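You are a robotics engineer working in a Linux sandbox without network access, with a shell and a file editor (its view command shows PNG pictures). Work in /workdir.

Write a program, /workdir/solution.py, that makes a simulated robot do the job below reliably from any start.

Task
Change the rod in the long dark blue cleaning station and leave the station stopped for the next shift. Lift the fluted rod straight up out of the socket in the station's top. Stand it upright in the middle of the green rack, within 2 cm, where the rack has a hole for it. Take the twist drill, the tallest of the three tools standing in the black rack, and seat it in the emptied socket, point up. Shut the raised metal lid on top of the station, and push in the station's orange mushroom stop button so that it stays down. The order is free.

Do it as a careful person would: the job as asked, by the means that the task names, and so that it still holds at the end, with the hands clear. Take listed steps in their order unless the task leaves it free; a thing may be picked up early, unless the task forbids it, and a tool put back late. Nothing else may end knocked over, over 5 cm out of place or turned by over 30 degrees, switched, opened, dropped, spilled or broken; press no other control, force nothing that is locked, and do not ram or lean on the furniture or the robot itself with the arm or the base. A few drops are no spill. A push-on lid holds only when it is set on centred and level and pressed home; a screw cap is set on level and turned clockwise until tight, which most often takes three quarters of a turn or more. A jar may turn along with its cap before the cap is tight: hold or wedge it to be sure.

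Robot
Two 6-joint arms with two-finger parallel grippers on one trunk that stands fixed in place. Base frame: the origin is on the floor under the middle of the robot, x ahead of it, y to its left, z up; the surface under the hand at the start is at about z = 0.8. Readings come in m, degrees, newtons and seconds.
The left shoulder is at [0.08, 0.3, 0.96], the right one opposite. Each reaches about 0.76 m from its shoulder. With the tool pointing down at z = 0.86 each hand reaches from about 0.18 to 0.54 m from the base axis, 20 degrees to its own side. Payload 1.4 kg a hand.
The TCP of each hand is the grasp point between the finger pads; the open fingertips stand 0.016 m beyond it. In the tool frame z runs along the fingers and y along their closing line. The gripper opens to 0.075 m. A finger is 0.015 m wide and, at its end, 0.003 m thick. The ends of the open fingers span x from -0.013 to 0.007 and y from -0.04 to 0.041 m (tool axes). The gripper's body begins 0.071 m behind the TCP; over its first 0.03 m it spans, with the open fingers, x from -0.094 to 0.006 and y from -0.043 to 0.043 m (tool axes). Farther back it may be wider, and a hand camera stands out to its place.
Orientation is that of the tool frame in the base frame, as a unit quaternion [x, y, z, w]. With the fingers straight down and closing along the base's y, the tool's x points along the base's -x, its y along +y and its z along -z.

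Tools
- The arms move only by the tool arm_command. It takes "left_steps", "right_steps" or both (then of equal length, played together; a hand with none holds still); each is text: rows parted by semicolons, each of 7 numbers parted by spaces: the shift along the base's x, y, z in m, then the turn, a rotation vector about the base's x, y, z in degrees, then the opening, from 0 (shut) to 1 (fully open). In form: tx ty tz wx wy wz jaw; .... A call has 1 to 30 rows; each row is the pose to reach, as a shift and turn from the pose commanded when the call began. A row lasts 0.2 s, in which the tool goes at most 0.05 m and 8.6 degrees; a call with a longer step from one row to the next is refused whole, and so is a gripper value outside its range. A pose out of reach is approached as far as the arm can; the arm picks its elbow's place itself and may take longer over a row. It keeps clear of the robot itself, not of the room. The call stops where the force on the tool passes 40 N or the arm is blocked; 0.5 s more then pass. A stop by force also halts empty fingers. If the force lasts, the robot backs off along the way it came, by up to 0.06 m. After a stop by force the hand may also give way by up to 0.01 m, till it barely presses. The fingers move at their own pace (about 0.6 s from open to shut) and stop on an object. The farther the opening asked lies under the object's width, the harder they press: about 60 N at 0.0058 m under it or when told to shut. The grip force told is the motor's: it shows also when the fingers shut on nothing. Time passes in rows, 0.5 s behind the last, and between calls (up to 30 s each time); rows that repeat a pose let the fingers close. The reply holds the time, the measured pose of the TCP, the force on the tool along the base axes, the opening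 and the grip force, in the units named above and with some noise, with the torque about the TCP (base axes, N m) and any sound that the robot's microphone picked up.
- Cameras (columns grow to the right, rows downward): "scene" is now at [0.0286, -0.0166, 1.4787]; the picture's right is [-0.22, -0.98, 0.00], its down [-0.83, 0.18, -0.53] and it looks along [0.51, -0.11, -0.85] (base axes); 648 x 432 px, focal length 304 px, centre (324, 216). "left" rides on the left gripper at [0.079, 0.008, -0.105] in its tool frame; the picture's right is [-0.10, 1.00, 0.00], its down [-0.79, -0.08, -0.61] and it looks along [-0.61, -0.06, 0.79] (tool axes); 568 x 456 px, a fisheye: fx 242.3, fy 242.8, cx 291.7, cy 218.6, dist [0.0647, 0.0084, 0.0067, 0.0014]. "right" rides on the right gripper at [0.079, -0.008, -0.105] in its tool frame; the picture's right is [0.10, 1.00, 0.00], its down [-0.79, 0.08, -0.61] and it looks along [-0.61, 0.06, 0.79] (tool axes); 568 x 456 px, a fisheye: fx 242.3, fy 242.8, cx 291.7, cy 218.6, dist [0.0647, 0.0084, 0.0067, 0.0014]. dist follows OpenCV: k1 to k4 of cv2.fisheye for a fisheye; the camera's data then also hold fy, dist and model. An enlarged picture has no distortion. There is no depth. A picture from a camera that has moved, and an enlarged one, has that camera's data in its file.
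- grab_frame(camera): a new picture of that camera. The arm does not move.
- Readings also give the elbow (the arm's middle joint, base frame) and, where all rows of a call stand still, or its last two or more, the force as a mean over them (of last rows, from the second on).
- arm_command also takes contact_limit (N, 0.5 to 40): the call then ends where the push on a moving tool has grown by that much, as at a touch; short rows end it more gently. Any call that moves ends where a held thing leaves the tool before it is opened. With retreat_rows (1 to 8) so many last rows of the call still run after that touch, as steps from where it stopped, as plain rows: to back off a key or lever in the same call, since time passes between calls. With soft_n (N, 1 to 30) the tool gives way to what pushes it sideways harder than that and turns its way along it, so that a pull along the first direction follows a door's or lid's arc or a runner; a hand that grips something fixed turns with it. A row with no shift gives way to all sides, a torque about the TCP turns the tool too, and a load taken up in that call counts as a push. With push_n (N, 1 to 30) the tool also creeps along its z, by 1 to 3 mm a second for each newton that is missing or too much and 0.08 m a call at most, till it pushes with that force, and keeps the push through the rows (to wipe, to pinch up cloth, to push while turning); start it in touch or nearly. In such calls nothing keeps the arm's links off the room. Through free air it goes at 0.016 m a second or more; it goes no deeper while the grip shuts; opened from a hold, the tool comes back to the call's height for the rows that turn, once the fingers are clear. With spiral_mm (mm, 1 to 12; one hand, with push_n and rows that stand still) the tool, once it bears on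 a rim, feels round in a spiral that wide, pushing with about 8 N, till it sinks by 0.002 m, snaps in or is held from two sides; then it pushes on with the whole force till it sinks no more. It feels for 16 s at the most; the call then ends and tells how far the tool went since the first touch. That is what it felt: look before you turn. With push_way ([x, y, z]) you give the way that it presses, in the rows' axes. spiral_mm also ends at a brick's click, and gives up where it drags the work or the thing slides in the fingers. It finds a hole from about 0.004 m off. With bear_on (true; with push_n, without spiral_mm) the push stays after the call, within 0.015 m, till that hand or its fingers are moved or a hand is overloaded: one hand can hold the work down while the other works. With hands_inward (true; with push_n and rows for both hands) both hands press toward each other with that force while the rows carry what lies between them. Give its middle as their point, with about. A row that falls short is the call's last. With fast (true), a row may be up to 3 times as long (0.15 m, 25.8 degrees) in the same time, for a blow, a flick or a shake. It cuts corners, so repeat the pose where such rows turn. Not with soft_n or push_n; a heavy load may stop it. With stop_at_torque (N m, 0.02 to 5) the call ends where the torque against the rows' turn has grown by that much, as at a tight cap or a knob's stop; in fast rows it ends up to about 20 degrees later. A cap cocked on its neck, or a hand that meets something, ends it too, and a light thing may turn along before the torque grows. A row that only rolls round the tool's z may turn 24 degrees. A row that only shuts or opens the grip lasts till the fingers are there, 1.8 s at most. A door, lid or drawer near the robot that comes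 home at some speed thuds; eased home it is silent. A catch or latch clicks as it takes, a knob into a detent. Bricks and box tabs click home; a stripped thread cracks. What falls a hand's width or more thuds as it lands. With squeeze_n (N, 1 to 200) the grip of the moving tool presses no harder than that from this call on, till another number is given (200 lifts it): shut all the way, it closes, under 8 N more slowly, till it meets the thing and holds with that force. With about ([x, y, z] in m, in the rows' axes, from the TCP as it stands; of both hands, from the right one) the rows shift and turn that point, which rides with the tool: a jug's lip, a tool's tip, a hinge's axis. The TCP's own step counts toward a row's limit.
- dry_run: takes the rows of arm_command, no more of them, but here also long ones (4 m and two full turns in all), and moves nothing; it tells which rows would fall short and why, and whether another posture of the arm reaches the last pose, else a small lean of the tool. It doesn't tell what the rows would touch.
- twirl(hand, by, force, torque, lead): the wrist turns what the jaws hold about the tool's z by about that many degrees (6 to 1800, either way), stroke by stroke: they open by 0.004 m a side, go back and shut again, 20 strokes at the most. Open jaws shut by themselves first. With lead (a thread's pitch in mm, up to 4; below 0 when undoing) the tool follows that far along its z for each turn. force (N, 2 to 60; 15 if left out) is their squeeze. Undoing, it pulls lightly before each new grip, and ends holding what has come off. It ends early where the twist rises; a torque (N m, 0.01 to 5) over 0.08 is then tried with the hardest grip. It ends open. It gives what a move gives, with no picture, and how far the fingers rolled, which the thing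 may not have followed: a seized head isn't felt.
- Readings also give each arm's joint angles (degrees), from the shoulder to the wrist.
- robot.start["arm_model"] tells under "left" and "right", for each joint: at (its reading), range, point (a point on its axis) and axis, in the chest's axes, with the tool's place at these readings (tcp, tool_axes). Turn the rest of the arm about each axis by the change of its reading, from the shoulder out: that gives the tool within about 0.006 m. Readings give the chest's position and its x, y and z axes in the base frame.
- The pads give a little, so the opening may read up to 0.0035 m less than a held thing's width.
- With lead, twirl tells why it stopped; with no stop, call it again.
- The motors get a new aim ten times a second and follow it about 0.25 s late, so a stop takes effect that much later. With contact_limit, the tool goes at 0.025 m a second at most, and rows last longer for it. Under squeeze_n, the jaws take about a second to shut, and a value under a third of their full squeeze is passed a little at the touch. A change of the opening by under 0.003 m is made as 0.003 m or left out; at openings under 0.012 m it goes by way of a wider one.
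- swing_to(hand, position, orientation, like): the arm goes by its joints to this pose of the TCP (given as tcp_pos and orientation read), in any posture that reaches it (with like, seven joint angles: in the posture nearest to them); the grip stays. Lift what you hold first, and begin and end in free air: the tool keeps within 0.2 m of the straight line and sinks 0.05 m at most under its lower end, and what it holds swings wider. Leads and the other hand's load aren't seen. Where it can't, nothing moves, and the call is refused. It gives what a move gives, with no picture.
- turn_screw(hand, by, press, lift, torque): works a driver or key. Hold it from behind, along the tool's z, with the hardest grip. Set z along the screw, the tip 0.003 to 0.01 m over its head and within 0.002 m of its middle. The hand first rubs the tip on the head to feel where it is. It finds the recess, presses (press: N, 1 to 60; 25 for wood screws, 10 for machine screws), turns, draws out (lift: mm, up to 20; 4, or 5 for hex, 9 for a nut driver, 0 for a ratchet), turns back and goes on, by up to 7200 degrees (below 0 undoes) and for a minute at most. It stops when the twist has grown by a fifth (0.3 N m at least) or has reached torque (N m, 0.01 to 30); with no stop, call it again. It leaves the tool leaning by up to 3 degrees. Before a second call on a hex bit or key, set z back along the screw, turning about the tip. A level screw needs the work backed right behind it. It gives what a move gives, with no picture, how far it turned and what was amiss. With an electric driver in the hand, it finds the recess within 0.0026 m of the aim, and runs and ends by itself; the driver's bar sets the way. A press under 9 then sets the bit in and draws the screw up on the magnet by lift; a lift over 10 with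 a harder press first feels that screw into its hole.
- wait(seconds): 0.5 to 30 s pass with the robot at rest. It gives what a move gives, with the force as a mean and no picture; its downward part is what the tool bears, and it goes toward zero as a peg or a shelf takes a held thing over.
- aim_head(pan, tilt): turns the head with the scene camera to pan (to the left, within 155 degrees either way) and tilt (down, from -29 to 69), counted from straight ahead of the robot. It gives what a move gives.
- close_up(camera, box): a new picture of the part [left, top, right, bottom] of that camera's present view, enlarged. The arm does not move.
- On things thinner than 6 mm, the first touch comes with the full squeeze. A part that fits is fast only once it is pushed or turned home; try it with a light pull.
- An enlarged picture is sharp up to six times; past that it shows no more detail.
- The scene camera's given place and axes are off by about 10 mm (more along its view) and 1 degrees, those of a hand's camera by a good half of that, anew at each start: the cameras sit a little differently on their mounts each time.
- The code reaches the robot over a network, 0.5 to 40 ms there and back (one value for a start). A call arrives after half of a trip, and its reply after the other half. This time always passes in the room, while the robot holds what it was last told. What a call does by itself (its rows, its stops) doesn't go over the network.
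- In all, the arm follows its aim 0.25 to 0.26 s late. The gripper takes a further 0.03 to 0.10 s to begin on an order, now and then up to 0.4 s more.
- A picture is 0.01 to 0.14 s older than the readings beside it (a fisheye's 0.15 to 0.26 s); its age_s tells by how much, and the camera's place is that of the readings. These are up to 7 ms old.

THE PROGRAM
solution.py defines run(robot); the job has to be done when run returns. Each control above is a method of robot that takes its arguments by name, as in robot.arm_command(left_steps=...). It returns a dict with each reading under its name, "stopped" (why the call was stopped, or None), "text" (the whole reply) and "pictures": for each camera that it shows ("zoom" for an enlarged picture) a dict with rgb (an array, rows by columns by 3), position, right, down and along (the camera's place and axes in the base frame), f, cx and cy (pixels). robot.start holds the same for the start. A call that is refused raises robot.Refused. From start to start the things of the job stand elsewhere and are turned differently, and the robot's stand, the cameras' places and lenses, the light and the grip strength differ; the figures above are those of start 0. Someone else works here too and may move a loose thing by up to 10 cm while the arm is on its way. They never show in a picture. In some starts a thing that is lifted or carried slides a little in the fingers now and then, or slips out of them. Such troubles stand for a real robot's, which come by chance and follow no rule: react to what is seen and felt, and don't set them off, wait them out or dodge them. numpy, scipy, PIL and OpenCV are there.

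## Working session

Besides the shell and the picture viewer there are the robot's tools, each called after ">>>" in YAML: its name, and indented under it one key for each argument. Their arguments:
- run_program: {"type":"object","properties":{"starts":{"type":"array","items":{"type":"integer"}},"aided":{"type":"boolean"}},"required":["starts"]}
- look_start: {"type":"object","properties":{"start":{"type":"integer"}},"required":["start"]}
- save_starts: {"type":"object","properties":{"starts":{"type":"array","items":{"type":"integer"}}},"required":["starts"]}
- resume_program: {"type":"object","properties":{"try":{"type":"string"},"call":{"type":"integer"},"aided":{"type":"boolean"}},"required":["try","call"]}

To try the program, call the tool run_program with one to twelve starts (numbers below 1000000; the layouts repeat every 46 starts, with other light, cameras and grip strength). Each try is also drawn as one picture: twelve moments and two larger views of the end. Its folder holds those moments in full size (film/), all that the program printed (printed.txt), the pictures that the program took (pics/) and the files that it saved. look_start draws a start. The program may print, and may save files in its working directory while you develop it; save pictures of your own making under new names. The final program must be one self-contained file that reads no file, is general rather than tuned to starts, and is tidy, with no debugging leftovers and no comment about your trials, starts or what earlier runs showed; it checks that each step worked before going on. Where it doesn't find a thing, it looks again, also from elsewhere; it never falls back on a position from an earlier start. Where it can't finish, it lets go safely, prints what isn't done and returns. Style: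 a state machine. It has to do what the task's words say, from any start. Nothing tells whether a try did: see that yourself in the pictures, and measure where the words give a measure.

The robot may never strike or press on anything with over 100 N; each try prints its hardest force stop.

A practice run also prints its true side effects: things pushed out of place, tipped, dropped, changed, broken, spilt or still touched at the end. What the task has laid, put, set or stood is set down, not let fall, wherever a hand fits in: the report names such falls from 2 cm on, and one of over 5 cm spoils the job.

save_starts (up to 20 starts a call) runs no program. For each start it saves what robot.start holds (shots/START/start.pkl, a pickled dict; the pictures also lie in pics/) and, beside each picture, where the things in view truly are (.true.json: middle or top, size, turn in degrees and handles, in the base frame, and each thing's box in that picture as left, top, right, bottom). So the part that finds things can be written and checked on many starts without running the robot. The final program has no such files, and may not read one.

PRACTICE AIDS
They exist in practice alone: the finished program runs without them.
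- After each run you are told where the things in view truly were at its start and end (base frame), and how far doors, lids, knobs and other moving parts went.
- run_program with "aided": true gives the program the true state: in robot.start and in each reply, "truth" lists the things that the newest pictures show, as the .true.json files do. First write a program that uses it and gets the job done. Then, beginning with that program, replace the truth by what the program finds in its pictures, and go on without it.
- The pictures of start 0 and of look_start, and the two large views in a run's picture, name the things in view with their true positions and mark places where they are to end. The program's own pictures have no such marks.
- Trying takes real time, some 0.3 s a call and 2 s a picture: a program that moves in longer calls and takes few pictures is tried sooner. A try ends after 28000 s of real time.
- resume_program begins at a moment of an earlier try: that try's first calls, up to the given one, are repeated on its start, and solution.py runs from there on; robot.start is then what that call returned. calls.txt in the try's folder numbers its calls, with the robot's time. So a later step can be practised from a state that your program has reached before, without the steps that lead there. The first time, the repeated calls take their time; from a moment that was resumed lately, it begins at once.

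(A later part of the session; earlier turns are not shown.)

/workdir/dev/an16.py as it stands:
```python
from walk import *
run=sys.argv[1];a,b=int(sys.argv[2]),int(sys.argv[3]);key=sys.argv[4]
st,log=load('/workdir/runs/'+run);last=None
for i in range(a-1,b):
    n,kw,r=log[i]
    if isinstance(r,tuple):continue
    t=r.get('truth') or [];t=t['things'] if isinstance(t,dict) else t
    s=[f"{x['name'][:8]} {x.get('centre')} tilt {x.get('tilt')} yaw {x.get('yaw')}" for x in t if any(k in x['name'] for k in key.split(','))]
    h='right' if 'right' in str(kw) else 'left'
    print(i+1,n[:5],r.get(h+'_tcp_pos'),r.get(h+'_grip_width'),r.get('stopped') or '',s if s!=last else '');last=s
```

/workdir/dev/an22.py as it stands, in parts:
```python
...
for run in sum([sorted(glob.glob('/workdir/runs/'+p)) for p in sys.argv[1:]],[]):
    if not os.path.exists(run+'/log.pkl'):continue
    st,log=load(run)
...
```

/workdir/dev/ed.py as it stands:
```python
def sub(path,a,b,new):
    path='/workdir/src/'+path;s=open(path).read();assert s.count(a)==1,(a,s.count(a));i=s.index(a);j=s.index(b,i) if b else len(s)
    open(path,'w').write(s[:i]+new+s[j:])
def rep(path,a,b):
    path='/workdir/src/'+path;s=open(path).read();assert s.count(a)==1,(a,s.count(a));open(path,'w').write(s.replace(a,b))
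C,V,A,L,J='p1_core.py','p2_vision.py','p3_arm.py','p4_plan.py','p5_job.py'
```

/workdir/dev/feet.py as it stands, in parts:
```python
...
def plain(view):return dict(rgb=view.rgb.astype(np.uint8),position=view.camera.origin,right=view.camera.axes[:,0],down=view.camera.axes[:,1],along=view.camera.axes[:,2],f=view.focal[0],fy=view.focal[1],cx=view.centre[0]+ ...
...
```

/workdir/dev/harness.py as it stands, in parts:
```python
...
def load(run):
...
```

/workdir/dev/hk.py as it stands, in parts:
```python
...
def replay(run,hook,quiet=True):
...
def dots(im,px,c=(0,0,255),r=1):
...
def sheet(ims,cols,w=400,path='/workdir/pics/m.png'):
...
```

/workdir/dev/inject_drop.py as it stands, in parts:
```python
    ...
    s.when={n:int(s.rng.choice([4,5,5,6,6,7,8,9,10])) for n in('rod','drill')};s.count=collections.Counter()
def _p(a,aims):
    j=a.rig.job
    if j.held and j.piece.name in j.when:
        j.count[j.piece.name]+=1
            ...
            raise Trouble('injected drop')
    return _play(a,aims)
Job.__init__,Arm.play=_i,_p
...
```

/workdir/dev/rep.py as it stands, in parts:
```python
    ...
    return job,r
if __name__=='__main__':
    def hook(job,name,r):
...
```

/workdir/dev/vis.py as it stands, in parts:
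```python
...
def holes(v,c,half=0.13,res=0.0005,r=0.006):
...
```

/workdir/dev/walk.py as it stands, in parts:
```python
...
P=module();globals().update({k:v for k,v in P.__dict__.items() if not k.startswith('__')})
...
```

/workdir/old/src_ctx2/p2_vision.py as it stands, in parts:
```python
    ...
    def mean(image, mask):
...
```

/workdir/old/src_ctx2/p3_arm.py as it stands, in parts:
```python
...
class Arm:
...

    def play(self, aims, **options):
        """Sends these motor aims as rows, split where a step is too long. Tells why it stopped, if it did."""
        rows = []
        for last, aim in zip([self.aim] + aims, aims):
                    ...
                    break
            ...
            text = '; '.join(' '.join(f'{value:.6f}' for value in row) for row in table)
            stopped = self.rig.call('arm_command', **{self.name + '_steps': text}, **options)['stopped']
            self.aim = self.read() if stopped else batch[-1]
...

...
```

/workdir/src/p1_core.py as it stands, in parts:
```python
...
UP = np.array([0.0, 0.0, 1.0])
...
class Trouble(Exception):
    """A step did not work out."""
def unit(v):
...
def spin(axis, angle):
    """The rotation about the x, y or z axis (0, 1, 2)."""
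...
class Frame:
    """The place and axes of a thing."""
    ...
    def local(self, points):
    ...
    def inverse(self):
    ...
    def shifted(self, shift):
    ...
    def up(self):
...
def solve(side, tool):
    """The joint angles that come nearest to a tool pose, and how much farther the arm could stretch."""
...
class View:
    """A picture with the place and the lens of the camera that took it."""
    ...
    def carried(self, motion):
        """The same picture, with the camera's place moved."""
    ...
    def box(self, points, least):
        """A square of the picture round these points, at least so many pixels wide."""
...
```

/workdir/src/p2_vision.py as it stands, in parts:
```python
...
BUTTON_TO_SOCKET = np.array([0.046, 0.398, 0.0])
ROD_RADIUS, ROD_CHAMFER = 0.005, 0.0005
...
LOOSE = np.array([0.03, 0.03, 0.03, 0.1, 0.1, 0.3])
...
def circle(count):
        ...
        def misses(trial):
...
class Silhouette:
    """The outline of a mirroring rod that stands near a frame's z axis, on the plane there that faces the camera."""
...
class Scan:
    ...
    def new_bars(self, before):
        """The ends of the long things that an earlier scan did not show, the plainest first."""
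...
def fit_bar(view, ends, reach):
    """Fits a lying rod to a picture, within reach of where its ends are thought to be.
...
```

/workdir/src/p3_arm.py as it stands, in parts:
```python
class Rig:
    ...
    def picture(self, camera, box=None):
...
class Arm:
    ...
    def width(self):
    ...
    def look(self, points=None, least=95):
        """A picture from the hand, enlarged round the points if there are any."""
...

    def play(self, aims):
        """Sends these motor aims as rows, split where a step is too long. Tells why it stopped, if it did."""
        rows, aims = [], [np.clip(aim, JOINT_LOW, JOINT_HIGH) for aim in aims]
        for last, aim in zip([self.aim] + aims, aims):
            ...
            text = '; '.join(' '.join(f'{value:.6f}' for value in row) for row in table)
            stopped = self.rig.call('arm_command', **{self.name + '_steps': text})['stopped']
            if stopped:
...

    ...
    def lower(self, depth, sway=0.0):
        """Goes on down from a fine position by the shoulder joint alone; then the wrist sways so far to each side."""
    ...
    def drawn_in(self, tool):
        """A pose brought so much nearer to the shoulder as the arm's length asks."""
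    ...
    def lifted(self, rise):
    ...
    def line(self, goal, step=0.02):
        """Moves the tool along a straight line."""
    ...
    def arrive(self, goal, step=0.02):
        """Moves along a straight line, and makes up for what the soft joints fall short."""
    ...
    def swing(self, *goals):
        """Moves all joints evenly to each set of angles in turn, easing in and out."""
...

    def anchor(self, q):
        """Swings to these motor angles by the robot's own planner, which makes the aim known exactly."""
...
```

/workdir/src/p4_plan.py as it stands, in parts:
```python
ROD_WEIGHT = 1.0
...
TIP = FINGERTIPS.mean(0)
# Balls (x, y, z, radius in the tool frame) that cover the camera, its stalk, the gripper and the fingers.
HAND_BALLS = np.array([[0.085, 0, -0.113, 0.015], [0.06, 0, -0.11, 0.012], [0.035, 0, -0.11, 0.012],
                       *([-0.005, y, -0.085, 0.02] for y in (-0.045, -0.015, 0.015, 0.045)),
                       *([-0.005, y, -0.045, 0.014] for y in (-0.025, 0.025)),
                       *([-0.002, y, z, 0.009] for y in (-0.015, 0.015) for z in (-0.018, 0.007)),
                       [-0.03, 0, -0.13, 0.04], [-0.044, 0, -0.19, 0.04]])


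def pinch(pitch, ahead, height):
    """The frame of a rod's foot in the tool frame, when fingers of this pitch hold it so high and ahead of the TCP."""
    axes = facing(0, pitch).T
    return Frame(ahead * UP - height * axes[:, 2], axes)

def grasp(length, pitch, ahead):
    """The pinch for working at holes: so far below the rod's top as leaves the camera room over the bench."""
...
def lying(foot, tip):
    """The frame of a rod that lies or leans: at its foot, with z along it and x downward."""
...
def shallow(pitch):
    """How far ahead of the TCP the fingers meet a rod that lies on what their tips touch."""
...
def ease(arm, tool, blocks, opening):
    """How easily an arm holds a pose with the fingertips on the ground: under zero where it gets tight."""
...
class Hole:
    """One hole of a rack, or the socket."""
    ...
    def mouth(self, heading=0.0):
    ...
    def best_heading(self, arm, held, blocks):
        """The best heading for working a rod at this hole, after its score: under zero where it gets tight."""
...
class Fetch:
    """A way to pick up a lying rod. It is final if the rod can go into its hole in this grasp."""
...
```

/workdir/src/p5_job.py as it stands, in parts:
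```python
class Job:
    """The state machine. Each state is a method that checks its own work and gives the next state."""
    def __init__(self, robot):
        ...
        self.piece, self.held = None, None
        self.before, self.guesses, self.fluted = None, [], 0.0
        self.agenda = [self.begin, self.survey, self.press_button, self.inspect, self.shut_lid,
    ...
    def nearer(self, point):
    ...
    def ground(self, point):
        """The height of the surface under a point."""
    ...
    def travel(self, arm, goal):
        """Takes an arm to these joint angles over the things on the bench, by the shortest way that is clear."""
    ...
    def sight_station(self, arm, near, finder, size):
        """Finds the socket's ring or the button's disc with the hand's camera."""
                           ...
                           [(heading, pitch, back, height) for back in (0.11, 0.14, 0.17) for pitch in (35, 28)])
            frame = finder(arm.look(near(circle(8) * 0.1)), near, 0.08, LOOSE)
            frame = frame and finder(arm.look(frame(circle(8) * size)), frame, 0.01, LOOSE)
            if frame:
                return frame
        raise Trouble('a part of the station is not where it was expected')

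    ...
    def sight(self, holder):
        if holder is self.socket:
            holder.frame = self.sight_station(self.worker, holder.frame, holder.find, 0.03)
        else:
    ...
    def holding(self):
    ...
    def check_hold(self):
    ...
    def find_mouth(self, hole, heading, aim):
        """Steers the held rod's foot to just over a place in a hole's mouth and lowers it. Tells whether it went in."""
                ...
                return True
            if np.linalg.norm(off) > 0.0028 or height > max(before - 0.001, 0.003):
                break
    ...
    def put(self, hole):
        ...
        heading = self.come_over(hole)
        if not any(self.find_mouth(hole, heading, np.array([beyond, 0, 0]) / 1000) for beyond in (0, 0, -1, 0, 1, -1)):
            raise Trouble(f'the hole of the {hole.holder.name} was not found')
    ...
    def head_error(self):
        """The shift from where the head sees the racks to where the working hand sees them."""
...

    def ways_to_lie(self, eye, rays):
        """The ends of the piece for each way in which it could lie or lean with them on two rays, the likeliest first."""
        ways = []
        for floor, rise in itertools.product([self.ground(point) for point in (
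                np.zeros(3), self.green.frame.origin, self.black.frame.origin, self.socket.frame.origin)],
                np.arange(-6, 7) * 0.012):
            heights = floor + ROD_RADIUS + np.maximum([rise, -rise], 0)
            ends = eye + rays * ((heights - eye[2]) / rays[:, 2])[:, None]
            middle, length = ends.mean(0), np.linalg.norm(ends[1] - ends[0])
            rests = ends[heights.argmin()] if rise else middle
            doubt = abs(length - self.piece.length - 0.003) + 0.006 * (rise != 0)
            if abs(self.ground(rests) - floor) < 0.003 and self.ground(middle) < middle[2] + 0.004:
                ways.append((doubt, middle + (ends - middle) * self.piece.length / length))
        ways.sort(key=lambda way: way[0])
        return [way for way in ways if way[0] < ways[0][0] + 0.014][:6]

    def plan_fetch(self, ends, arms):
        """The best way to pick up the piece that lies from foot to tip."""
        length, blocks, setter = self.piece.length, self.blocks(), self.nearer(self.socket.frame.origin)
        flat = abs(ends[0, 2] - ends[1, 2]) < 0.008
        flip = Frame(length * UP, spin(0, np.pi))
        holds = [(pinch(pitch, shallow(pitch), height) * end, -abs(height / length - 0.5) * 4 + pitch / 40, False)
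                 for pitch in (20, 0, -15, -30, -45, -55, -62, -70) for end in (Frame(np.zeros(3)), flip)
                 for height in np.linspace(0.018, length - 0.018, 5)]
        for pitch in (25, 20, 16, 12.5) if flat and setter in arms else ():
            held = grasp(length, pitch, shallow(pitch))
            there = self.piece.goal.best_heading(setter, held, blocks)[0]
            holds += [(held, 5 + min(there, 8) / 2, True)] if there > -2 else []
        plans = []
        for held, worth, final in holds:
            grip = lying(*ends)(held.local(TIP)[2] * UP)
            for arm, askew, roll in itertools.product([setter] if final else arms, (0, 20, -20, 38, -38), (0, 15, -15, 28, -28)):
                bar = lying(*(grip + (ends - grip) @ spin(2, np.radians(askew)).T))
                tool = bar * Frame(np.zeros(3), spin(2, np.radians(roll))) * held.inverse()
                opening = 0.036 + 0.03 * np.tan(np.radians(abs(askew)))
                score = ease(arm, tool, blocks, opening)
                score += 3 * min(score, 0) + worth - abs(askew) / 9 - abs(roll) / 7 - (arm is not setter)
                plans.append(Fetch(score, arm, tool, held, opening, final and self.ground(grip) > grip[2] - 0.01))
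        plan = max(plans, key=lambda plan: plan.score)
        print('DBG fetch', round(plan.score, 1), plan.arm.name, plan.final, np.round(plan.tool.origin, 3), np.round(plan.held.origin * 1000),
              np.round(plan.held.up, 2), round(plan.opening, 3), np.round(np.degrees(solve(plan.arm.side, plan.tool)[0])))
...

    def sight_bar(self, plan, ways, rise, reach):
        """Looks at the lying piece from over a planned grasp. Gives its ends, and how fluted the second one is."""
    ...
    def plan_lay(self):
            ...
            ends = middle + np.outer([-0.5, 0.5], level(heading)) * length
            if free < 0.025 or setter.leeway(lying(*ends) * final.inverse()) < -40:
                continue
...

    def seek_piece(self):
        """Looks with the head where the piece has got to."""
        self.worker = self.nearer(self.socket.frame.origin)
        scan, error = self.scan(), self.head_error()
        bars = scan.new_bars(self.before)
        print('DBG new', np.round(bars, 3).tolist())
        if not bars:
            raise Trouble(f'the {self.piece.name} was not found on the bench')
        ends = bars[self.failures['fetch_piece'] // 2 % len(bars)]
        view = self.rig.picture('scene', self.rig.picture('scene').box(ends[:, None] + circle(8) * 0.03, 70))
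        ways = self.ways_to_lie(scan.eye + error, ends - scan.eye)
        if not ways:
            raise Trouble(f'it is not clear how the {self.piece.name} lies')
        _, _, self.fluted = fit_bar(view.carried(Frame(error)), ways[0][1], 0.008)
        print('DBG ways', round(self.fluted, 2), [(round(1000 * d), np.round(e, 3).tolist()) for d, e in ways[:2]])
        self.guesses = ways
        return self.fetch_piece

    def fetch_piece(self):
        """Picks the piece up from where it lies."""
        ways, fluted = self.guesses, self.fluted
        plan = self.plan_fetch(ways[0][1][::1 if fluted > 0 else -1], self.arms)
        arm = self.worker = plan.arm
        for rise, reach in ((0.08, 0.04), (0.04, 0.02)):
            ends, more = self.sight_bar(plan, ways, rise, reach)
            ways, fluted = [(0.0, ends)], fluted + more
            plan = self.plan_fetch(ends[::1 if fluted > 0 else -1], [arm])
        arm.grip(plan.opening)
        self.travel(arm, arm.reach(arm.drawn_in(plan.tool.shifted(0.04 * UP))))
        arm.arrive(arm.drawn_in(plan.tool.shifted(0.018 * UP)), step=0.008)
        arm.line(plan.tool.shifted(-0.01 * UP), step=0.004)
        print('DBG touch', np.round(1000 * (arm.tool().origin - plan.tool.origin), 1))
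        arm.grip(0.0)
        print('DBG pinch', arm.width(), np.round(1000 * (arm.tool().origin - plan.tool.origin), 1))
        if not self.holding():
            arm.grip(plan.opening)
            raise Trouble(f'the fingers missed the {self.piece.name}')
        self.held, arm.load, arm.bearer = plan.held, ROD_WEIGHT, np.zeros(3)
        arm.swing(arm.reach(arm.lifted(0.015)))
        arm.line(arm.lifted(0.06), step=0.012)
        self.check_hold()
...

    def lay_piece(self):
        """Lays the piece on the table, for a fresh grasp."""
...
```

View /workdir/pics/m.png

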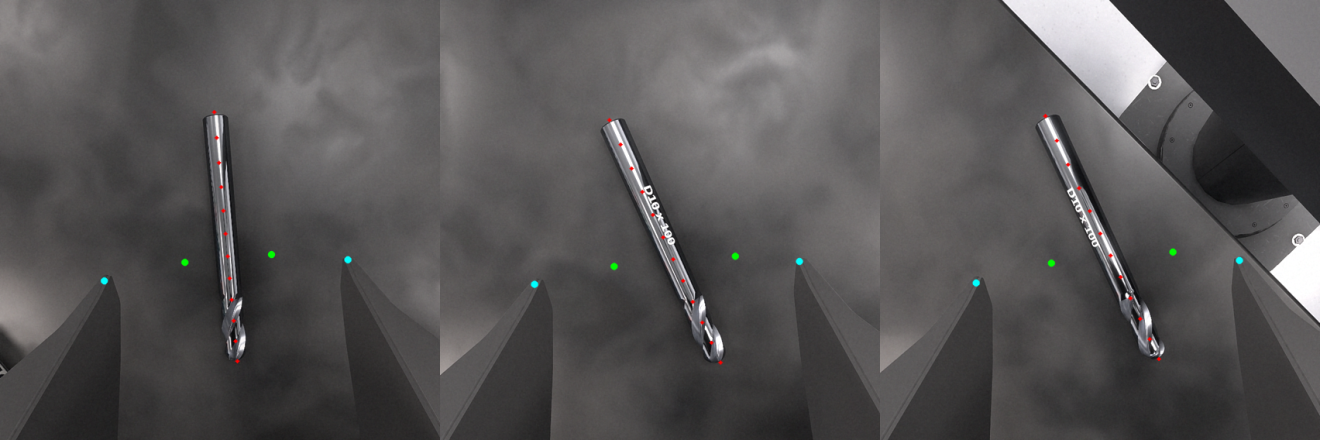

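```bash
cd /workdir/dev; python3 - <<'E'
from ed import *
sub(L,"HAND_BALLS = np.array(","\n\n\ndef pinch",'''HAND_BALLS = np.array([[0.085, 0, -0.113, 0.015], [0.06, 0, -0.11, 0.012], [0.035, 0, -0.11, 0.012],
                       *([-0.005, y, -0.085, 0.02] for y in (-0.045, -0.015, 0.015, 0.045)),
                       *([x, y, -0.086, 0.018] for x in (-0.045, -0.078) for y in (-0.025, 0.0, 0.025)),
                       *([-0.005, y, -0.045, 0.014] for y in (-0.025, 0.025)),
                       *([-0.002, y, z, 0.009] for y in (-0.015, 0.015) for z in (-0.018, 0.007)),
                       [-0.044, 0, -0.13, 0.05], [-0.044, 0, -0.19, 0.04]])''')
sub(J,"    def ways_to_lie(","    def sight_bar(",'''    def ways_to_lie(self, eye, rays):
        """The ends of the piece for each way in which it could lie or lean with them on two rays, the likeliest first."""
        ways = []
        floors = [self.ground(point) for point in (np.zeros(3), self.green.frame.origin, self.socket.frame.origin)]
        for floor, rise in itertools.product(floors, np.arange(-8, 9) * 0.12 * self.piece.length):
            heights = floor + ROD_RADIUS + np.maximum([rise, -rise], 0)
            ends = eye + rays * ((heights - eye[2]) / rays[:, 2])[:, None]
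            middle, length = ends.mean(0), np.linalg.norm(ends[1] - ends[0])
            rests = ends[heights.argmin()] if rise else middle
            doubt = abs(length - self.piece.length - 0.003) + 0.006 * (rise != 0)
            if abs(self.ground(rests) - floor) < 0.015 and self.ground(middle) < middle[2] + 0.004:
                ways.append((doubt, middle + (ends - middle) * self.piece.length / length))
        ways.sort(key=lambda way: way[0])
        return [way for way in ways if way[0] < ways[0][0] + 0.014][:6]

    def is_standing_tool(self, eye, rays):
        """Whether two rays both pass by one of the tools that are known to stand in the holes."""
        for holder in (self.green, self.black, self.socket):
            for index, height in holder.tools.items():
                axis = Hole(holder, index).mouth()(np.linspace(0, height * UP, 8)) - eye
                if np.linalg.norm(np.cross(axis[:, None], unit(rays)), axis=-1).min(0).max() < 0.014:
                    return True
        return False

    def plan_fetch(self, ends, arms):
        """The best way to pick up the piece that lies from foot to tip."""
        length, blocks, setter = self.piece.length, self.blocks(), self.nearer(self.socket.frame.origin)
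        slope = abs(ends[0, 2] - ends[1, 2]) / length
        widest = 15 + 150 * slope ** 4
        flip = Frame(length * UP, spin(0, np.pi))
        holds = [(pinch(pitch, shallow(pitch), height) * end, -abs(height / length - 0.5) * 4 + pitch / 40, False)
                 for pitch in (20, 0, -15, -30, -45, -55, -62, -70) for end in (Frame(np.zeros(3)), flip)
                 for height in np.linspace(0.018, length - 0.018, 5)]
        for pitch in (25, 20, 16, 12.5) if slope < 0.08 and setter in arms else ():
            held = grasp(length, pitch, shallow(pitch))
            there = self.piece.goal.best_heading(setter, held, blocks)[0]
            holds += [(held, 5 + min(there, 8) / 2, True)] if there > -2 else []
        plans = []
        for held, worth, final in holds:
            grip = lying(*ends)(held.local(TIP)[2] * UP)
            for arm, askew, roll in itertools.product([setter] if final else arms, (0, 12, -12, 24, -24, 38, -38),
                                                      np.linspace(-widest, widest, 3 + 2 * int(5 * slope))):
                bar = lying(*(grip + (ends - grip) @ spin(2, np.radians(askew)).T))
                tool = bar * Frame(np.zeros(3), spin(2, np.radians(roll))) * held.inverse()
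                opening = 0.036 + 0.03 * np.tan(np.radians(abs(askew)))
                score = ease(arm, tool, blocks, opening)
                score += 3 * min(score, 0) + worth - 3 * abs(roll) / widest - 4 * (arm is not setter)
                score -= abs(askew) / 8 / max(-tool.up[2], 0.2) ** 2
                plans.append(Fetch(score, arm, tool, held, opening, final and self.ground(grip) > grip[2] - 0.01))
        plan = max(plans, key=lambda plan: plan.score)
        print('DBG fetch', round(plan.score, 1), plan.arm.name, plan.final, np.round(plan.tool.origin, 3), np.round(plan.held.origin * 1000),
              np.round(plan.held.up, 2), round(plan.opening, 3), np.round(np.degrees(solve(plan.arm.side, plan.tool)[0])))
        if plan.score < -40:
            raise Trouble(f'the {self.piece.name} lies out of reach')
        return plan

''')
sub(J,"    def seek_piece(","    def lay_piece(",'''    def seek_piece(self):
        """Looks with the head where the piece has got to."""
        self.worker = self.nearer(self.socket.frame.origin)
        scan, error = self.scan(), self.head_error()
        wide, sightings = self.rig.picture('scene'), []
        for ends in scan.new_bars(self.before):
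            eye, rays = scan.eye + error, ends - scan.eye
            ways = self.ways_to_lie(eye, rays)
            print('DBG new', np.round(ends, 3).tolist(), len(ways), self.is_standing_tool(eye, rays))
            if ways and not self.is_standing_tool(eye, rays):
                view = self.rig.picture('scene', wide.box(ends[:, None] + circle(8) * 0.03, 70))
                score, _, fluted = fit_bar(view.carried(Frame(error)), ways[0][1], 0.008)
                tried = sum(np.linalg.norm(place - ways[0][1].mean(0)) < 0.015 for place in self.misses)
                print('DBG ways', round(score, 3), round(fluted, 2), tried, [(round(1000 * d), np.round(e, 3).tolist()) for d, e in ways[:2]])
                sightings.append((score - 4 * ways[0][0] - 0.06 * tried, ways, fluted))
        if not sightings:
            raise Trouble(f'the {self.piece.name} was not found on the bench')
        _, self.ways, self.fluted = max(sightings, key=lambda sighting: sighting[0])
        return self.fetch_piece

    def fetch_piece(self):
        """Picks the piece up from where it lies."""
        ways, fluted = self.ways, self.fluted
        self.misses.append(ways[0][1].mean(0))
        plan = self.plan_fetch(ways[0][1][::1 if fluted > 0 else -1], self.arms)
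        arm = self.worker = plan.arm
        for rise, reach in ((0.08, 0.04), (0.04, 0.02)):
            ends, more = self.sight_bar(plan, ways, rise, reach)
            ways, fluted = [(0.0, ends)], fluted + more / 2
            plan = self.plan_fetch(ends[::1 if fluted > 0 else -1], [arm])
        arm.grip(plan.opening)
        self.travel(arm, arm.reach(arm.drawn_in(plan.tool.shifted(0.04 * UP))))
        arm.arrive(arm.drawn_in(plan.tool.shifted(0.018 * UP)), step=0.008)
        arm.line(plan.tool.shifted(-0.01 * UP), step=0.004)
        for _ in range(2):
            print('DBG touch', np.round(1000 * (arm.tool().origin - plan.tool.origin), 1))
            if arm.tool().origin[2] > plan.tool.origin[2] - 0.003:
                arm.lower(0.008)
        print('DBG touch', np.round(1000 * (arm.tool().origin - plan.tool.origin), 1))
        if arm.tool().origin[2] < plan.tool.origin[2] + 0.01:
            arm.shut_slowly()
        print('DBG pinch', arm.width(), np.round(1000 * (arm.tool().origin - plan.tool.origin), 1))
        if not self.holding():
            arm.swing(arm.reach(arm.lifted(0.02)))
            raise Trouble(f'the fingers missed the {self.piece.name}')
        self.held, arm.load, arm.bearer = plan.held, ROD_WEIGHT, np.zeros(3)
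        self.misses.clear()
        arm.swing(arm.reach(arm.lifted(0.015)))
        arm.line(arm.lifted(0.06), step=0.012)
        self.check_hold()
        return self.set_piece if plan.final else self.lay_piece

''')
rep(J,"self.before, self.guesses, self.fluted = None, [], 0.0","self.before, self.ways, self.fluted, self.misses = None, [], 0.0, []")
rep(J,"if free < 0.025 or","if free < 0.032 or")
rep(A,'''    def play(self, aims):
        """Sends these motor aims as rows, split where a step is too long. Tells why it stopped, if it did."""
''','''    def play(self, aims, **options):
        """Sends these motor aims as rows, split where a step is too long. Tells why it stopped, if it did."""
''')
rep(A,"**{self.name + '_steps': text})","**{self.name + '_steps': text}, **options)")
rep(A,'''    def anchor(self, q):''','''    def shut_slowly(self):
        """Shuts the fingers so softly that they do not flick a thing away, and then grips hard."""
        self.opening = 0.0
        self.play([self.aim] * 10, squeeze_n=6)
        self.play([self.aim] * 3, squeeze_n=200)

    def anchor(self, q):''')
E
sed -i 's/def _p(a,aims):/def _p(a,aims,**o):/; s/return _play(a,aims)$/return _play(a,aims,**o)/' inject_drop.py
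python3 - <<'E'
import glob,re,numpy as np
# agreement of the two fits in sight_station
v=[]
for f in sorted(glob.glob('/workdir/runs/02[7-9]*/dbg.txt')+glob.glob('/workdir/runs/031*/dbg.txt')):
    R={}
    for l in open(f):
        m=re.match(r'(\d+) DBG round ([\d.]+) ([\d.]+) \[(.*)\]',l)
        if m:R.setdefault(int(m[1]),[]).append((float(m[3]),np.linalg.norm([float(x) for x in m[4].split()]),m[2]))
    for i in R:
        if i-1 in R and max(R[i-1])[0]>0.6 and max(R[i])[0]>0.6:v.append((round(max(R[i])[1],1),round(max(R[i-1])[1],1),R[i][0][2],f.split('/')[-2],i))
print(len(v),np.percentile([x[0] for x in v],[50,90,95]));print(sorted(v,reverse=True)[:8])
E
```

```text
79 [2.7  4.12 5.29]
[(np.float64(19.6), np.float64(45.1), '0.01255', '028_start16', 194), (np.float64(12.3), np.float64(71.5), '0.01255', '031_start48', 189), (np.float64(7.1), np.float64(1.8), '0.01255', '028_start17', 56), (np.float64(6.1), np.float64(2.2), '0.01255', '031_start57', 195), (np.float64(5.2), np.float64(3.0), '0.01255', '029_start3', 350), (np.float64(4.9), np.float64(2.0), '0.01255', '029_start3', 57), (np.float64(4.8), np.float64(17.8), '0.01255', '028_start11', 57), (np.float64(4.2), np.float64(2.5), '0.01255', '029_start3', 97)]
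```

```bash
cd /workdir/dev; python3 - <<'E'
from ed import *
rep(J,'''            frame = finder(arm.look(near(circle(8) * 0.1)), near, 0.08, LOOSE)
            frame = frame and finder(arm.look(frame(circle(8) * size)), frame, 0.01, LOOSE)
            if frame:
                return frame
''','''            first = finder(arm.look(near(circle(8) * 0.1)), near, 0.08, LOOSE)
            frame = first and finder(arm.look(first(circle(8) * size)), first, 0.01, LOOSE)
            if frame and np.linalg.norm(frame.origin - first.origin) < 0.009:
                return frame
''')
rep(J,"self.sight_station(self.worker, holder.frame, holder.find, 0.03)","self.sight_station(self.worker, self.button * Frame(BUTTON_TO_SOCKET), holder.find, 0.03)")
E
cat > held.py <<'E'
# collects the inputs of measure_held from runs
from hk import *
path='/workdir/dev/held.pkl';D=pickle.load(open(path,'rb')) if os.path.exists(path) else []
for run in sum([sorted(glob.glob('/workdir/runs/'+p)) for p in sys.argv[1:]],[]):
    name=os.path.basename(run)
    if any(d['run']==name for d in D) or not os.path.exists(run+'/log.pkl'):continue
    def hook(m,r):
        o=m.Job.measure_held
        def f(s,views,slides,swing):
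            before=s.held;out=o(s,views,slides,swing);pics=[]
            for v in views:
                p=plain(v);p['rgb']=cv2.imencode('.png',p['rgb'])[1];pics.append(p)
            D.append(dict(run=name,i=r.i,pics=pics,held=(before.origin,before.axes),after=(s.held.origin,s.held.axes),ok=out,slides=slides,swing=swing,piece=s.piece.name,goal=s.piece.hole.holder.name));return out
        m.Job.measure_held=f
    try:replay(name,hook)
    except Exception as e:print(name,repr(e)[:100])
    pickle.dump(D,open(path,'wb'))
print(len(D))
E
time python3 held.py '028*' '029*' '031*' 2>&1 | tail; python3 - <<'E'
import pickle,numpy as np
D=pickle.load(open('/workdir/dev/held.pkl','rb'));last=None
for d in D:
    k=(d['run'],d['piece'])
    if k!=last or len(d['pics'])==3:print('\n',d['run'][2:].replace('start',''),d['piece'],d['i'],end=': ')
    last=k
    print((np.round(1000*(d['after'][0]-d['held'][0])@d['held'][1]).astype(int).tolist() if d['ok'] else '--'),end=' ')
E
```

```text
149

 8_11 rod 95: [1, 0, 0] [1, 0, 0] [0, 0, 0] 
 8_11 drill 161: [5, 0, -2] [-1, 0, 1] -- [1, 0, 0] 
 8_11 drill 201: [3, -1, -1] [-4, 0, 1] [0, 0, 0] 
 8_16 rod 86: [4, 0, -15] -- 
 8_16 rod 96: [-4, 0, 16] [0, 0, 0] 
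 8_16 rod 106: -- [0, 0, -1] [2, 0, 1] [0, 0, 0] [-1, 0, 0] 
 8_16 drill 173: [3, 0, -1] [1, -1, 0] [-2, 1, 0] 
 8_16 drill 205: [-1, -1, 1] [2, 0, -1] [-1, 0, 1] [0, 0, 0] [0, 0, 0] [0, 0, 0] 
 8_16 drill 296: [3, 1, -2] [0, 1, 0] [-2, -1, 1] 
 8_17 rod 89: [2, 0, 1] [-1, 0, 0] [1, 0, 0] 
 8_17 drill 136: [1, 0, -1] [-2, 0, 1] [1, 0, -1] 
 8_23 rod 86: -- [2, 0, 11] -- -- -- -- -- -- 
 8_23 drill 233: [-3, 0, -1] [2, -1, 0] [-2, 0, 1] 
 9_0 rod 172: [8, -2, 2] [-1, 0, 1] 
 9_0 rod 182: [0, 0, 0] [0, 0, -1] [0, 0, 1] 
 9_0 drill 516: [4, -1, 5] [1, -1, -1] [0, 1, 1] [-2, 1, 0] 
 9_1 rod 148: -- -- 
 9_1 rod 158: [4, 1, -2] [0, 0, 1] [1, 0, 0] 
 9_1 drill 429: [9, 0, -4] [3, 0, 11] 
 9_1 drill 441: [-5, 0, -10] [2, 0, -1] [3, 0, -1] 
 9_3 rod 171: -- [7, 2, 1] 
 9_3 rod 181: [0, 0, 1] -- 
 9_3 rod 191: [0, 0, 0] [5, 0, -3] -- 
 9_3 drill 297: [4, 1, 2] [1, 0, 0] 
 9_3 drill 309: [1, 0, 0] [1, 0, 0] [-2, 0, 1] [-1, 0, 0] 
 9_4 rod 402: [0, 0, 2] [4, -1, -2] [-1, 1, 1] 
 1_30 rod 101: -- [0, -1, 0] [-1, -1, -1] [-3, 0, 1] [-2, 0, 0] [-3, 0, 1] [0, 0, 0] -- 
 1_30 drill 229: [0, -1, 0] [-1, 0, 0] [0, 0, 0] [0, 0, 0] 
 1_33 rod 271: [6, 1, 3] -- 
 1_33 rod 281: [5, 0, -1] [7, 0, -3] 
 1_33 rod 291: -- [-7, 0, 4] [-1, 0, 0] 
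 1_33 drill 357: [0, 0, 0] [1, 1, 0] [-1, 0, 0] [1, 0, 0] [0, 0, 0] 
 1_35 rod 98: [3, 1, -1] -- 
 1_35 rod 108: [-1, 0, 1] [-1, 0, 0] [0, 0, 0] 
 1_35 drill 169: [0, 0, 0] [0, 0, 0] [1, 0, -1] 
 1_36 rod 100: [0, 1, 0] [1, 0, 0] [0, 0, 0] 
 1_36 drill 167: [-1, 1, 0] [2, 0, 0] [0, 0, 0] [0, 0, 0] 
 1_46 rod 99: -- [2, 0, 0] [-1, 0, 0] 
 1_46 drill 165: [0, -1, -1] [1, 0, 0] [-2, 0, 1] [0, 0, -1] 
 1_47 rod 99: [1, 0, 0] [1, -1, 0] [-1, 1, 0] [-3, 0, 0] 
 1_47 drill 179: [-2, 0, -1] [2, 0, 0] [-1, 0, 0] 
 1_48 rod 100: [2, 0, 0] [-1, 0, 0] [0, 0, 0] 
 1_48 drill 165: [1, 0, -1] [0, 0, 0] [0, 0, 0] 
 1_57 rod 99: [2, -1, 2] [-1, 0, 1] [0, 0, -1] 
 1_57 drill 163: [0, 0, 0] [3, 0, -1] [-4, 0, 2] [1, 0, 1] 
real	6m33.068s
user	6m35.642s
sys	0m7.095s
```

```bash
cd /workdir/dev; grep -E "DBG (plan|put|held|seek|down|slid .*\[|seat|state|sighted)" ../runs/031_start30/dbg.txt | awk '$1>=76 && $1<=200' | cut -c1-100 | sed 's/DBG //' | paste - - | column -t -s$'\t' | cut -c1-150; python3 an16.py 031_start30 86 175 'fluted,finished' | grep -v "close" | awk 'NR%4==0' | cut -c1-190 | sed "s/'//g; s/arm_c//"
```

```text
89  [0.7435, 0.2654, 0.9491] 0.0084  [fluted b [0.741, 0.261, 0.924] tilt 0 yaw 0.0, finished [0.378, 0.275, 0.817] tilt 0 yaw -14.0]
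93 grab_ None None  
100  [0.3782, 0.2731, 0.9425] 0.0084  [fluted b [0.377, 0.273, 0.923] tilt 1 yaw -26.0, finished [0.378, 0.275, 0.817] tilt 0 yaw -14.0]
110  [0.3793, 0.2742, 0.9081] 0.0084  [fluted b [0.379, 0.274, 0.888] tilt 1 yaw -27.0, finished [0.378, 0.275, 0.817] tilt 0 yaw -14.0]
118  [0.3818, 0.274, 0.9026] 0.0084  [fluted b [0.381, 0.275, 0.884] tilt 2 yaw -26.0, finished [0.379, 0.275, 0.817] tilt 0 yaw -14.0]
126  [0.3816, 0.2729, 0.9094] 0.0084  [fluted b [0.381, 0.273, 0.89] tilt 3 yaw -25.0, finished [0.38, 0.275, 0.817] tilt 0 yaw -14.0]
134  [0.3813, 0.272, 0.9098] 0.0084  [fluted b [0.381, 0.273, 0.89] tilt 4 yaw -23.0, finished [0.38, 0.274, 0.817] tilt 0 yaw -14.0]
142  [0.3825, 0.2722, 0.9031] 0.0084  [fluted b [0.383, 0.274, 0.884] tilt 2 yaw -24.0, finished [0.38, 0.274, 0.817] tilt 0 yaw -14.0]
150  [0.3824, 0.2707, 0.9092] 0.0084  [fluted b [0.383, 0.271, 0.889] tilt 2 yaw -24.0, finished [0.381, 0.274, 0.817] tilt 0 yaw -14.0]
158  [0.3852, 0.2712, 0.9034] 0.0084  [fluted b [0.387, 0.272, 0.884] tilt 1 yaw -25.0, finished [0.381, 0.274, 0.817] tilt 0 yaw -14.0]
166  [0.3845, 0.2715, 0.9035] 0.0084  [fluted b [0.386, 0.272, 0.884] tilt 0 yaw -25.0, finished [0.381, 0.274, 0.817] tilt 0 yaw -14.0]
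174  [0.3784, 0.2739, 0.9013] 0.0084  [fluted b [0.38, 0.274, 0.882] tilt 0 yaw -24.0, finished [0.381, 0.274, 0.817] tilt 0 yaw -14.0]bash: column: command not found
```

```bash
cd /workdir/dev; python3 pv.py pics/m.png 4 0.6 031_start30:101,103,104,107,112,114,116,130
```

```text
(no output)
```

View /workdir/pics/m.png

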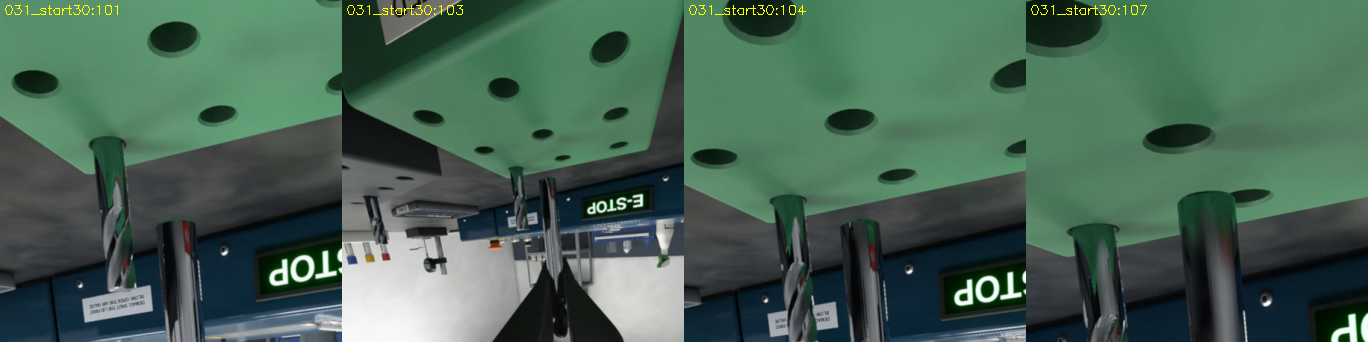

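```bash
cd /workdir/dev; grep -E "DBG (plan|put|held|seek|down|slid .*\[|seat|state|sighted|foot)" ../runs/031_start30/dbg.txt | awk '$1>=76 && $1<=182' | cut -c1-60 | sed 's/DBG //' | paste - - - | cut -c1-170; python3 b5.py 031_start30:104,107,120,133,146,161,174 >/dev/null
```

```text
86 held 0.0084 [52.5 -1.3 25.1] [-0.895 -0.    -0.446]	91 state set_piece	94 sighted green rack [ 3.  4. -0.]
95 put 9.1 -25	101 foot 0.25 0.84 [0.9262 0.8946]	101 foot 0.34 0.29 [0.6526 0.4947]
101 foot 0.19 0.36 [1.0104 0.8315]	104 foot 0.87 1.0 [0.9902 0.9902]	104 slid 0.0 [ 0.3 -1.3  0.1]
107 foot 1.0 0.97 [0.9932 0.9932]	107 slid 0.0 [-0.5 -0.9 -0.8]	107 seek [-1.3  0.6] 9.0 [1.3 1.1]
109 seek [ 0.6 -1.5] 5.2 [1.1 0.8]	111 seek [ 0.2 -1.1] 4.5 [0.6 0.6]	113 seek [-0.1  0.2] 4.2 [0.8 0.2]
115 down [ 0.1  0.6 -1. ]	117 down [ 0.9  0.8 -1.1]	119 down [ 1.9  0.8 -1. ]
121 down [ 5.2  0.2 -1.6]	125 foot 0.99 0.7 [0.7645 0.9997]	125 slid 0.0 [-3.2  0.2  1. ]
125 seek [-3.1  0.8] 8.1 [ 3.3 -0.3]	127 seek [-0.6 -0.2] 5.5 [ 2.1 -0.4]	129 down [ 0.3  0.5 -0.5]
131 down [ 1.8  1.1 -0.5]	133 down [ 3.   0.5 -0.5]	137 foot 1.0 0.93 [0.8905 0.9838]
137 slid 0.0 [-2.2  0.3 -0. ]	137 seek [-1.7 -0.1] 7.4 [ 3.5 -0.6]	139 seek [0.6 0.6] 6.0 [ 2.3 -0.7]
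141 down [-0.4  1.1 -0.6]	143 down [ 1.2  1.1 -0.4]	145 down [ 2.7  1.1 -0.8]
149 foot 1.0 0.71 [0.9356 0.4111]	149 slid 0.0 [-3.5  0.1  0.8]	149 seek [-3.9 -0.4] 9.2 [ 4.6 -0.7]
151 seek [-0.  -1.9] 6.0 [ 3.5 -0.4]	153 seek [-0.8  1.9] 5.9 [ 2.7 -0.8]	155 seek [0.8 0.1] 4.9 [ 2.3 -0.5]
157 down [1.2 0.4 0.3]	159 down [4.9 2.3 0.4]	163 foot 1.0 0.59 [0.8538 0.8056]
163 slid 0.0 [-0.2 -0.3 -0.5]	163 seek [-0.1 -0.7] 8.3 [ 1.6 -0.3]	165 down [ 2.3  1.1 -0.1]
167 down [ 4.2  1.6 -0.1]	171 foot 0.91 0.51 [0.6851 1.0172]	171 slid 0.0 [-49.8   0.8   5.5]
171 foot 0.65 0.07 [0.0969 0.1107]	171 seek [ 0.9 -1.7] 7.9 [ 0.8 -0. ]	173 seek [-0. -0.] 6.1 [ 1.1 -0.1]
175 down [-1.8 -0.7 -2.5]	177 down [-2.2  0.2 -6.2]	178 seat [-2.5  0.1 -7.6]
179 seat [ -2.7  -0.1 -12.9]	180 seat [ -2.8  -0.3 -17.2]	181 seat [ -2.9  -0.4 -22.5]
182 seat [ -3.1  -0.8 -26.3]		
```

View /workdir/pics/m.png

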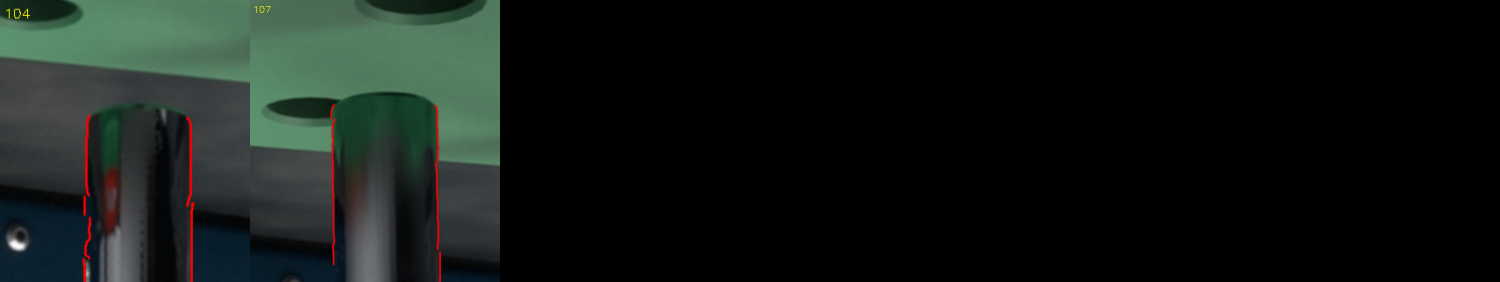

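```bash
cd /workdir/dev; cat > an24.py <<'E'
import glob,re,sys,numpy as np
num=lambda s:[float(x) for x in re.findall(r'-?\d+\.?\d*',s)]
for f in sum([sorted(glob.glob('/workdir/runs/'+p+'/dbg.txt')) for p in sys.argv[1:]],[]):
    out=[];cur=None;last=''
    for l in open(f):
        if 'DBG put ' in l and cur is None:cur=[]
        if cur is None:continue
        if 'DBG round' in l:kind='S'
        if 'DBG holes' in l:kind='R'
        if 'DBG down' in l:
            v=num(l.split('down')[1])
            if last=='seek':cur.append([v])
            else:cur[-1].append(v)
            last='down'
        if 'DBG seek' in l:last='seek'
        if 'DBG seat' in l or 'DBG state' in l:
            if cur:out.append(kind+' '+' | '.join('%.1f,%.1f'%tuple(a[0][:2])+('>%.1f'%a[-1][0] if len(a)>1 else '')+'(%d)'%len(a) for a in cur)+(' IN' if 'seat' in l else ' FAIL'))
            cur=None
    print(f.split('/')[-2][1:].replace('start',''),' ;; '.join(out))
E
python3 an24.py '028*' '029*' '031*'
```

```text
28_11 R -0.1,0.2>-0.7(2) IN ;; S 2.7,1.9(1) FAIL ;; R -1.0,-1.1(1) IN
28_16 R 2.6,1.5(1) | 1.1,1.0>2.5(2) | -1.1,0.1>0.5(3) IN ;; S 0.4,0.1(1) IN ;; R 0.5,1.8>1.2(2) | 0.4,1.0>2.9(4) | -0.5,0.6>2.5(4) | 0.1,0.2>0.3(2) IN ;; S 0.5,0.1>0.4(2) IN
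28_17 R -0.3,-0.7>-0.2(2) IN ;; S 0.8,0.2>0.7(2) IN
28_23 R 7.4,5.2(1) | 8.5,4.9(1) | 1.8,4.4(1) | 9.5,4.3(1) | 3.6,1.5(1) | -26.9,-9.5(1) IN ;; S -0.9,-0.0>-1.3(2) IN
29_0 R 0.0,-1.2>-0.2(2) IN ;; S 1.3,1.4>2.8(4) | 0.7,-0.3>0.3(2) IN
29_1 R 0.4,-0.7>0.2(2) IN ;; S -0.5,-1.1>3.2(3) IN
29_3 R 0.3,-0.4>0.9(2) IN ;; S 2.7,0.5>4.2(2) | -0.3,-0.1(1) IN
29_4 R 0.4,-0.5>0.0(2) IN
31_30 R 0.1,0.6>5.2(4) | 0.3,0.5>3.0(3) | -0.4,1.1>2.7(3) | 1.2,0.4>4.9(2) | 2.3,1.1>4.2(2) | -1.8,-0.7>-2.2(2) IN ;; S 0.2,2.0>1.5(2) | -0.5,0.1>-1.3(2) IN
31_33 R -0.3,-0.3(1) IN ;; S 1.1,1.7>5.2(3) | 1.5,0.4>2.7(2) | -0.9,-0.3>-0.5(2) IN
31_35 R -0.3,-0.0>-0.4(2) IN ;; S 0.7,-0.3>1.6(2) IN
31_36 R 0.3,-0.0>-0.7(2) IN ;; S 0.1,-0.7>4.0(3) | -0.4,-0.2>0.5(2) IN
31_46 R -0.3,-1.2>-0.1(2) IN ;; S -0.1,1.2>4.0(2) | 0.8,0.2(1) IN
31_47 R 0.4,1.6>3.2(3) | 0.9,1.1>1.5(3) IN ;; S 0.5,0.1>0.3(2) IN
31_48 R 0.7,0.5>0.7(2) IN ;; S -0.4,-0.4>0.9(2) IN
31_57 R -0.3,-0.4>0.4(2) IN ;; S 0.3,0.4>4.9(2) | 0.5,-0.0(1) IN
```

```bash
cd /workdir/dev; python3 - <<'E'
from ed import *
rep(J,"if np.linalg.norm(off) > 0.0028 or height","if (np.abs(off - aim[:2]) > [0.003, 0.0025]).any() or height")
rep(J,"if not any(self.find_mouth(hole, heading, np.array([beyond, 0, 0]) / 1000) for beyond in (0, 0, -1, 0, 1, -1)):","if not any(self.find_mouth(hole, heading, np.array([beyond, 0, 0])) for beyond in AIMS):")
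rep(L,"SWAY = ","AIMS = np.array([-0.7, -0.7, -2.0, 0.3, -3.2, 1.5, -1.3, -0.7]) / 1000\nSWAY = ")
E
cat > h1.py <<'E'
from walk import *
from hk import sheet
D=pickle.load(open('/workdir/dev/held.pkl','rb'));ims=[]
def views(d):return [View({**p,'rgb':cv2.imdecode(p['rgb'],1)}) for p in d['pics']]
if __name__=='__main__':
  P.print=lambda *a:None
  for k,d in enumerate(D):
    ch=(d['after'][0]-d['held'][0])@d['held'][1]
    if d['ok'] and abs(ch[2])<0.008:continue
    if d['run']=='028_start23' and d['i']>110:continue
    s=Silhouette(views(d),Frame(*d['held']),-0.025,0.025)
    im=np.ascontiguousarray(s.pictures[-1][...,::-1].astype(np.uint8))
    for al,ac in s.flanks:dots(im,np.c_[(ac-s.across[0])/s.cell,(al-s.along[0])/s.cell],r=0.6)
    im=cv2.resize(im,(150,312));cv2.putText(im,f"{k} {d['run'][2:].replace('start','')}:{d['i']} {len(d['pics'])}",(2,12),0,0.4,(0,255,255),1);ims.append(im)
  sheet(ims,9,150)
E
python3 h1.py
```

```text
(no output)
```

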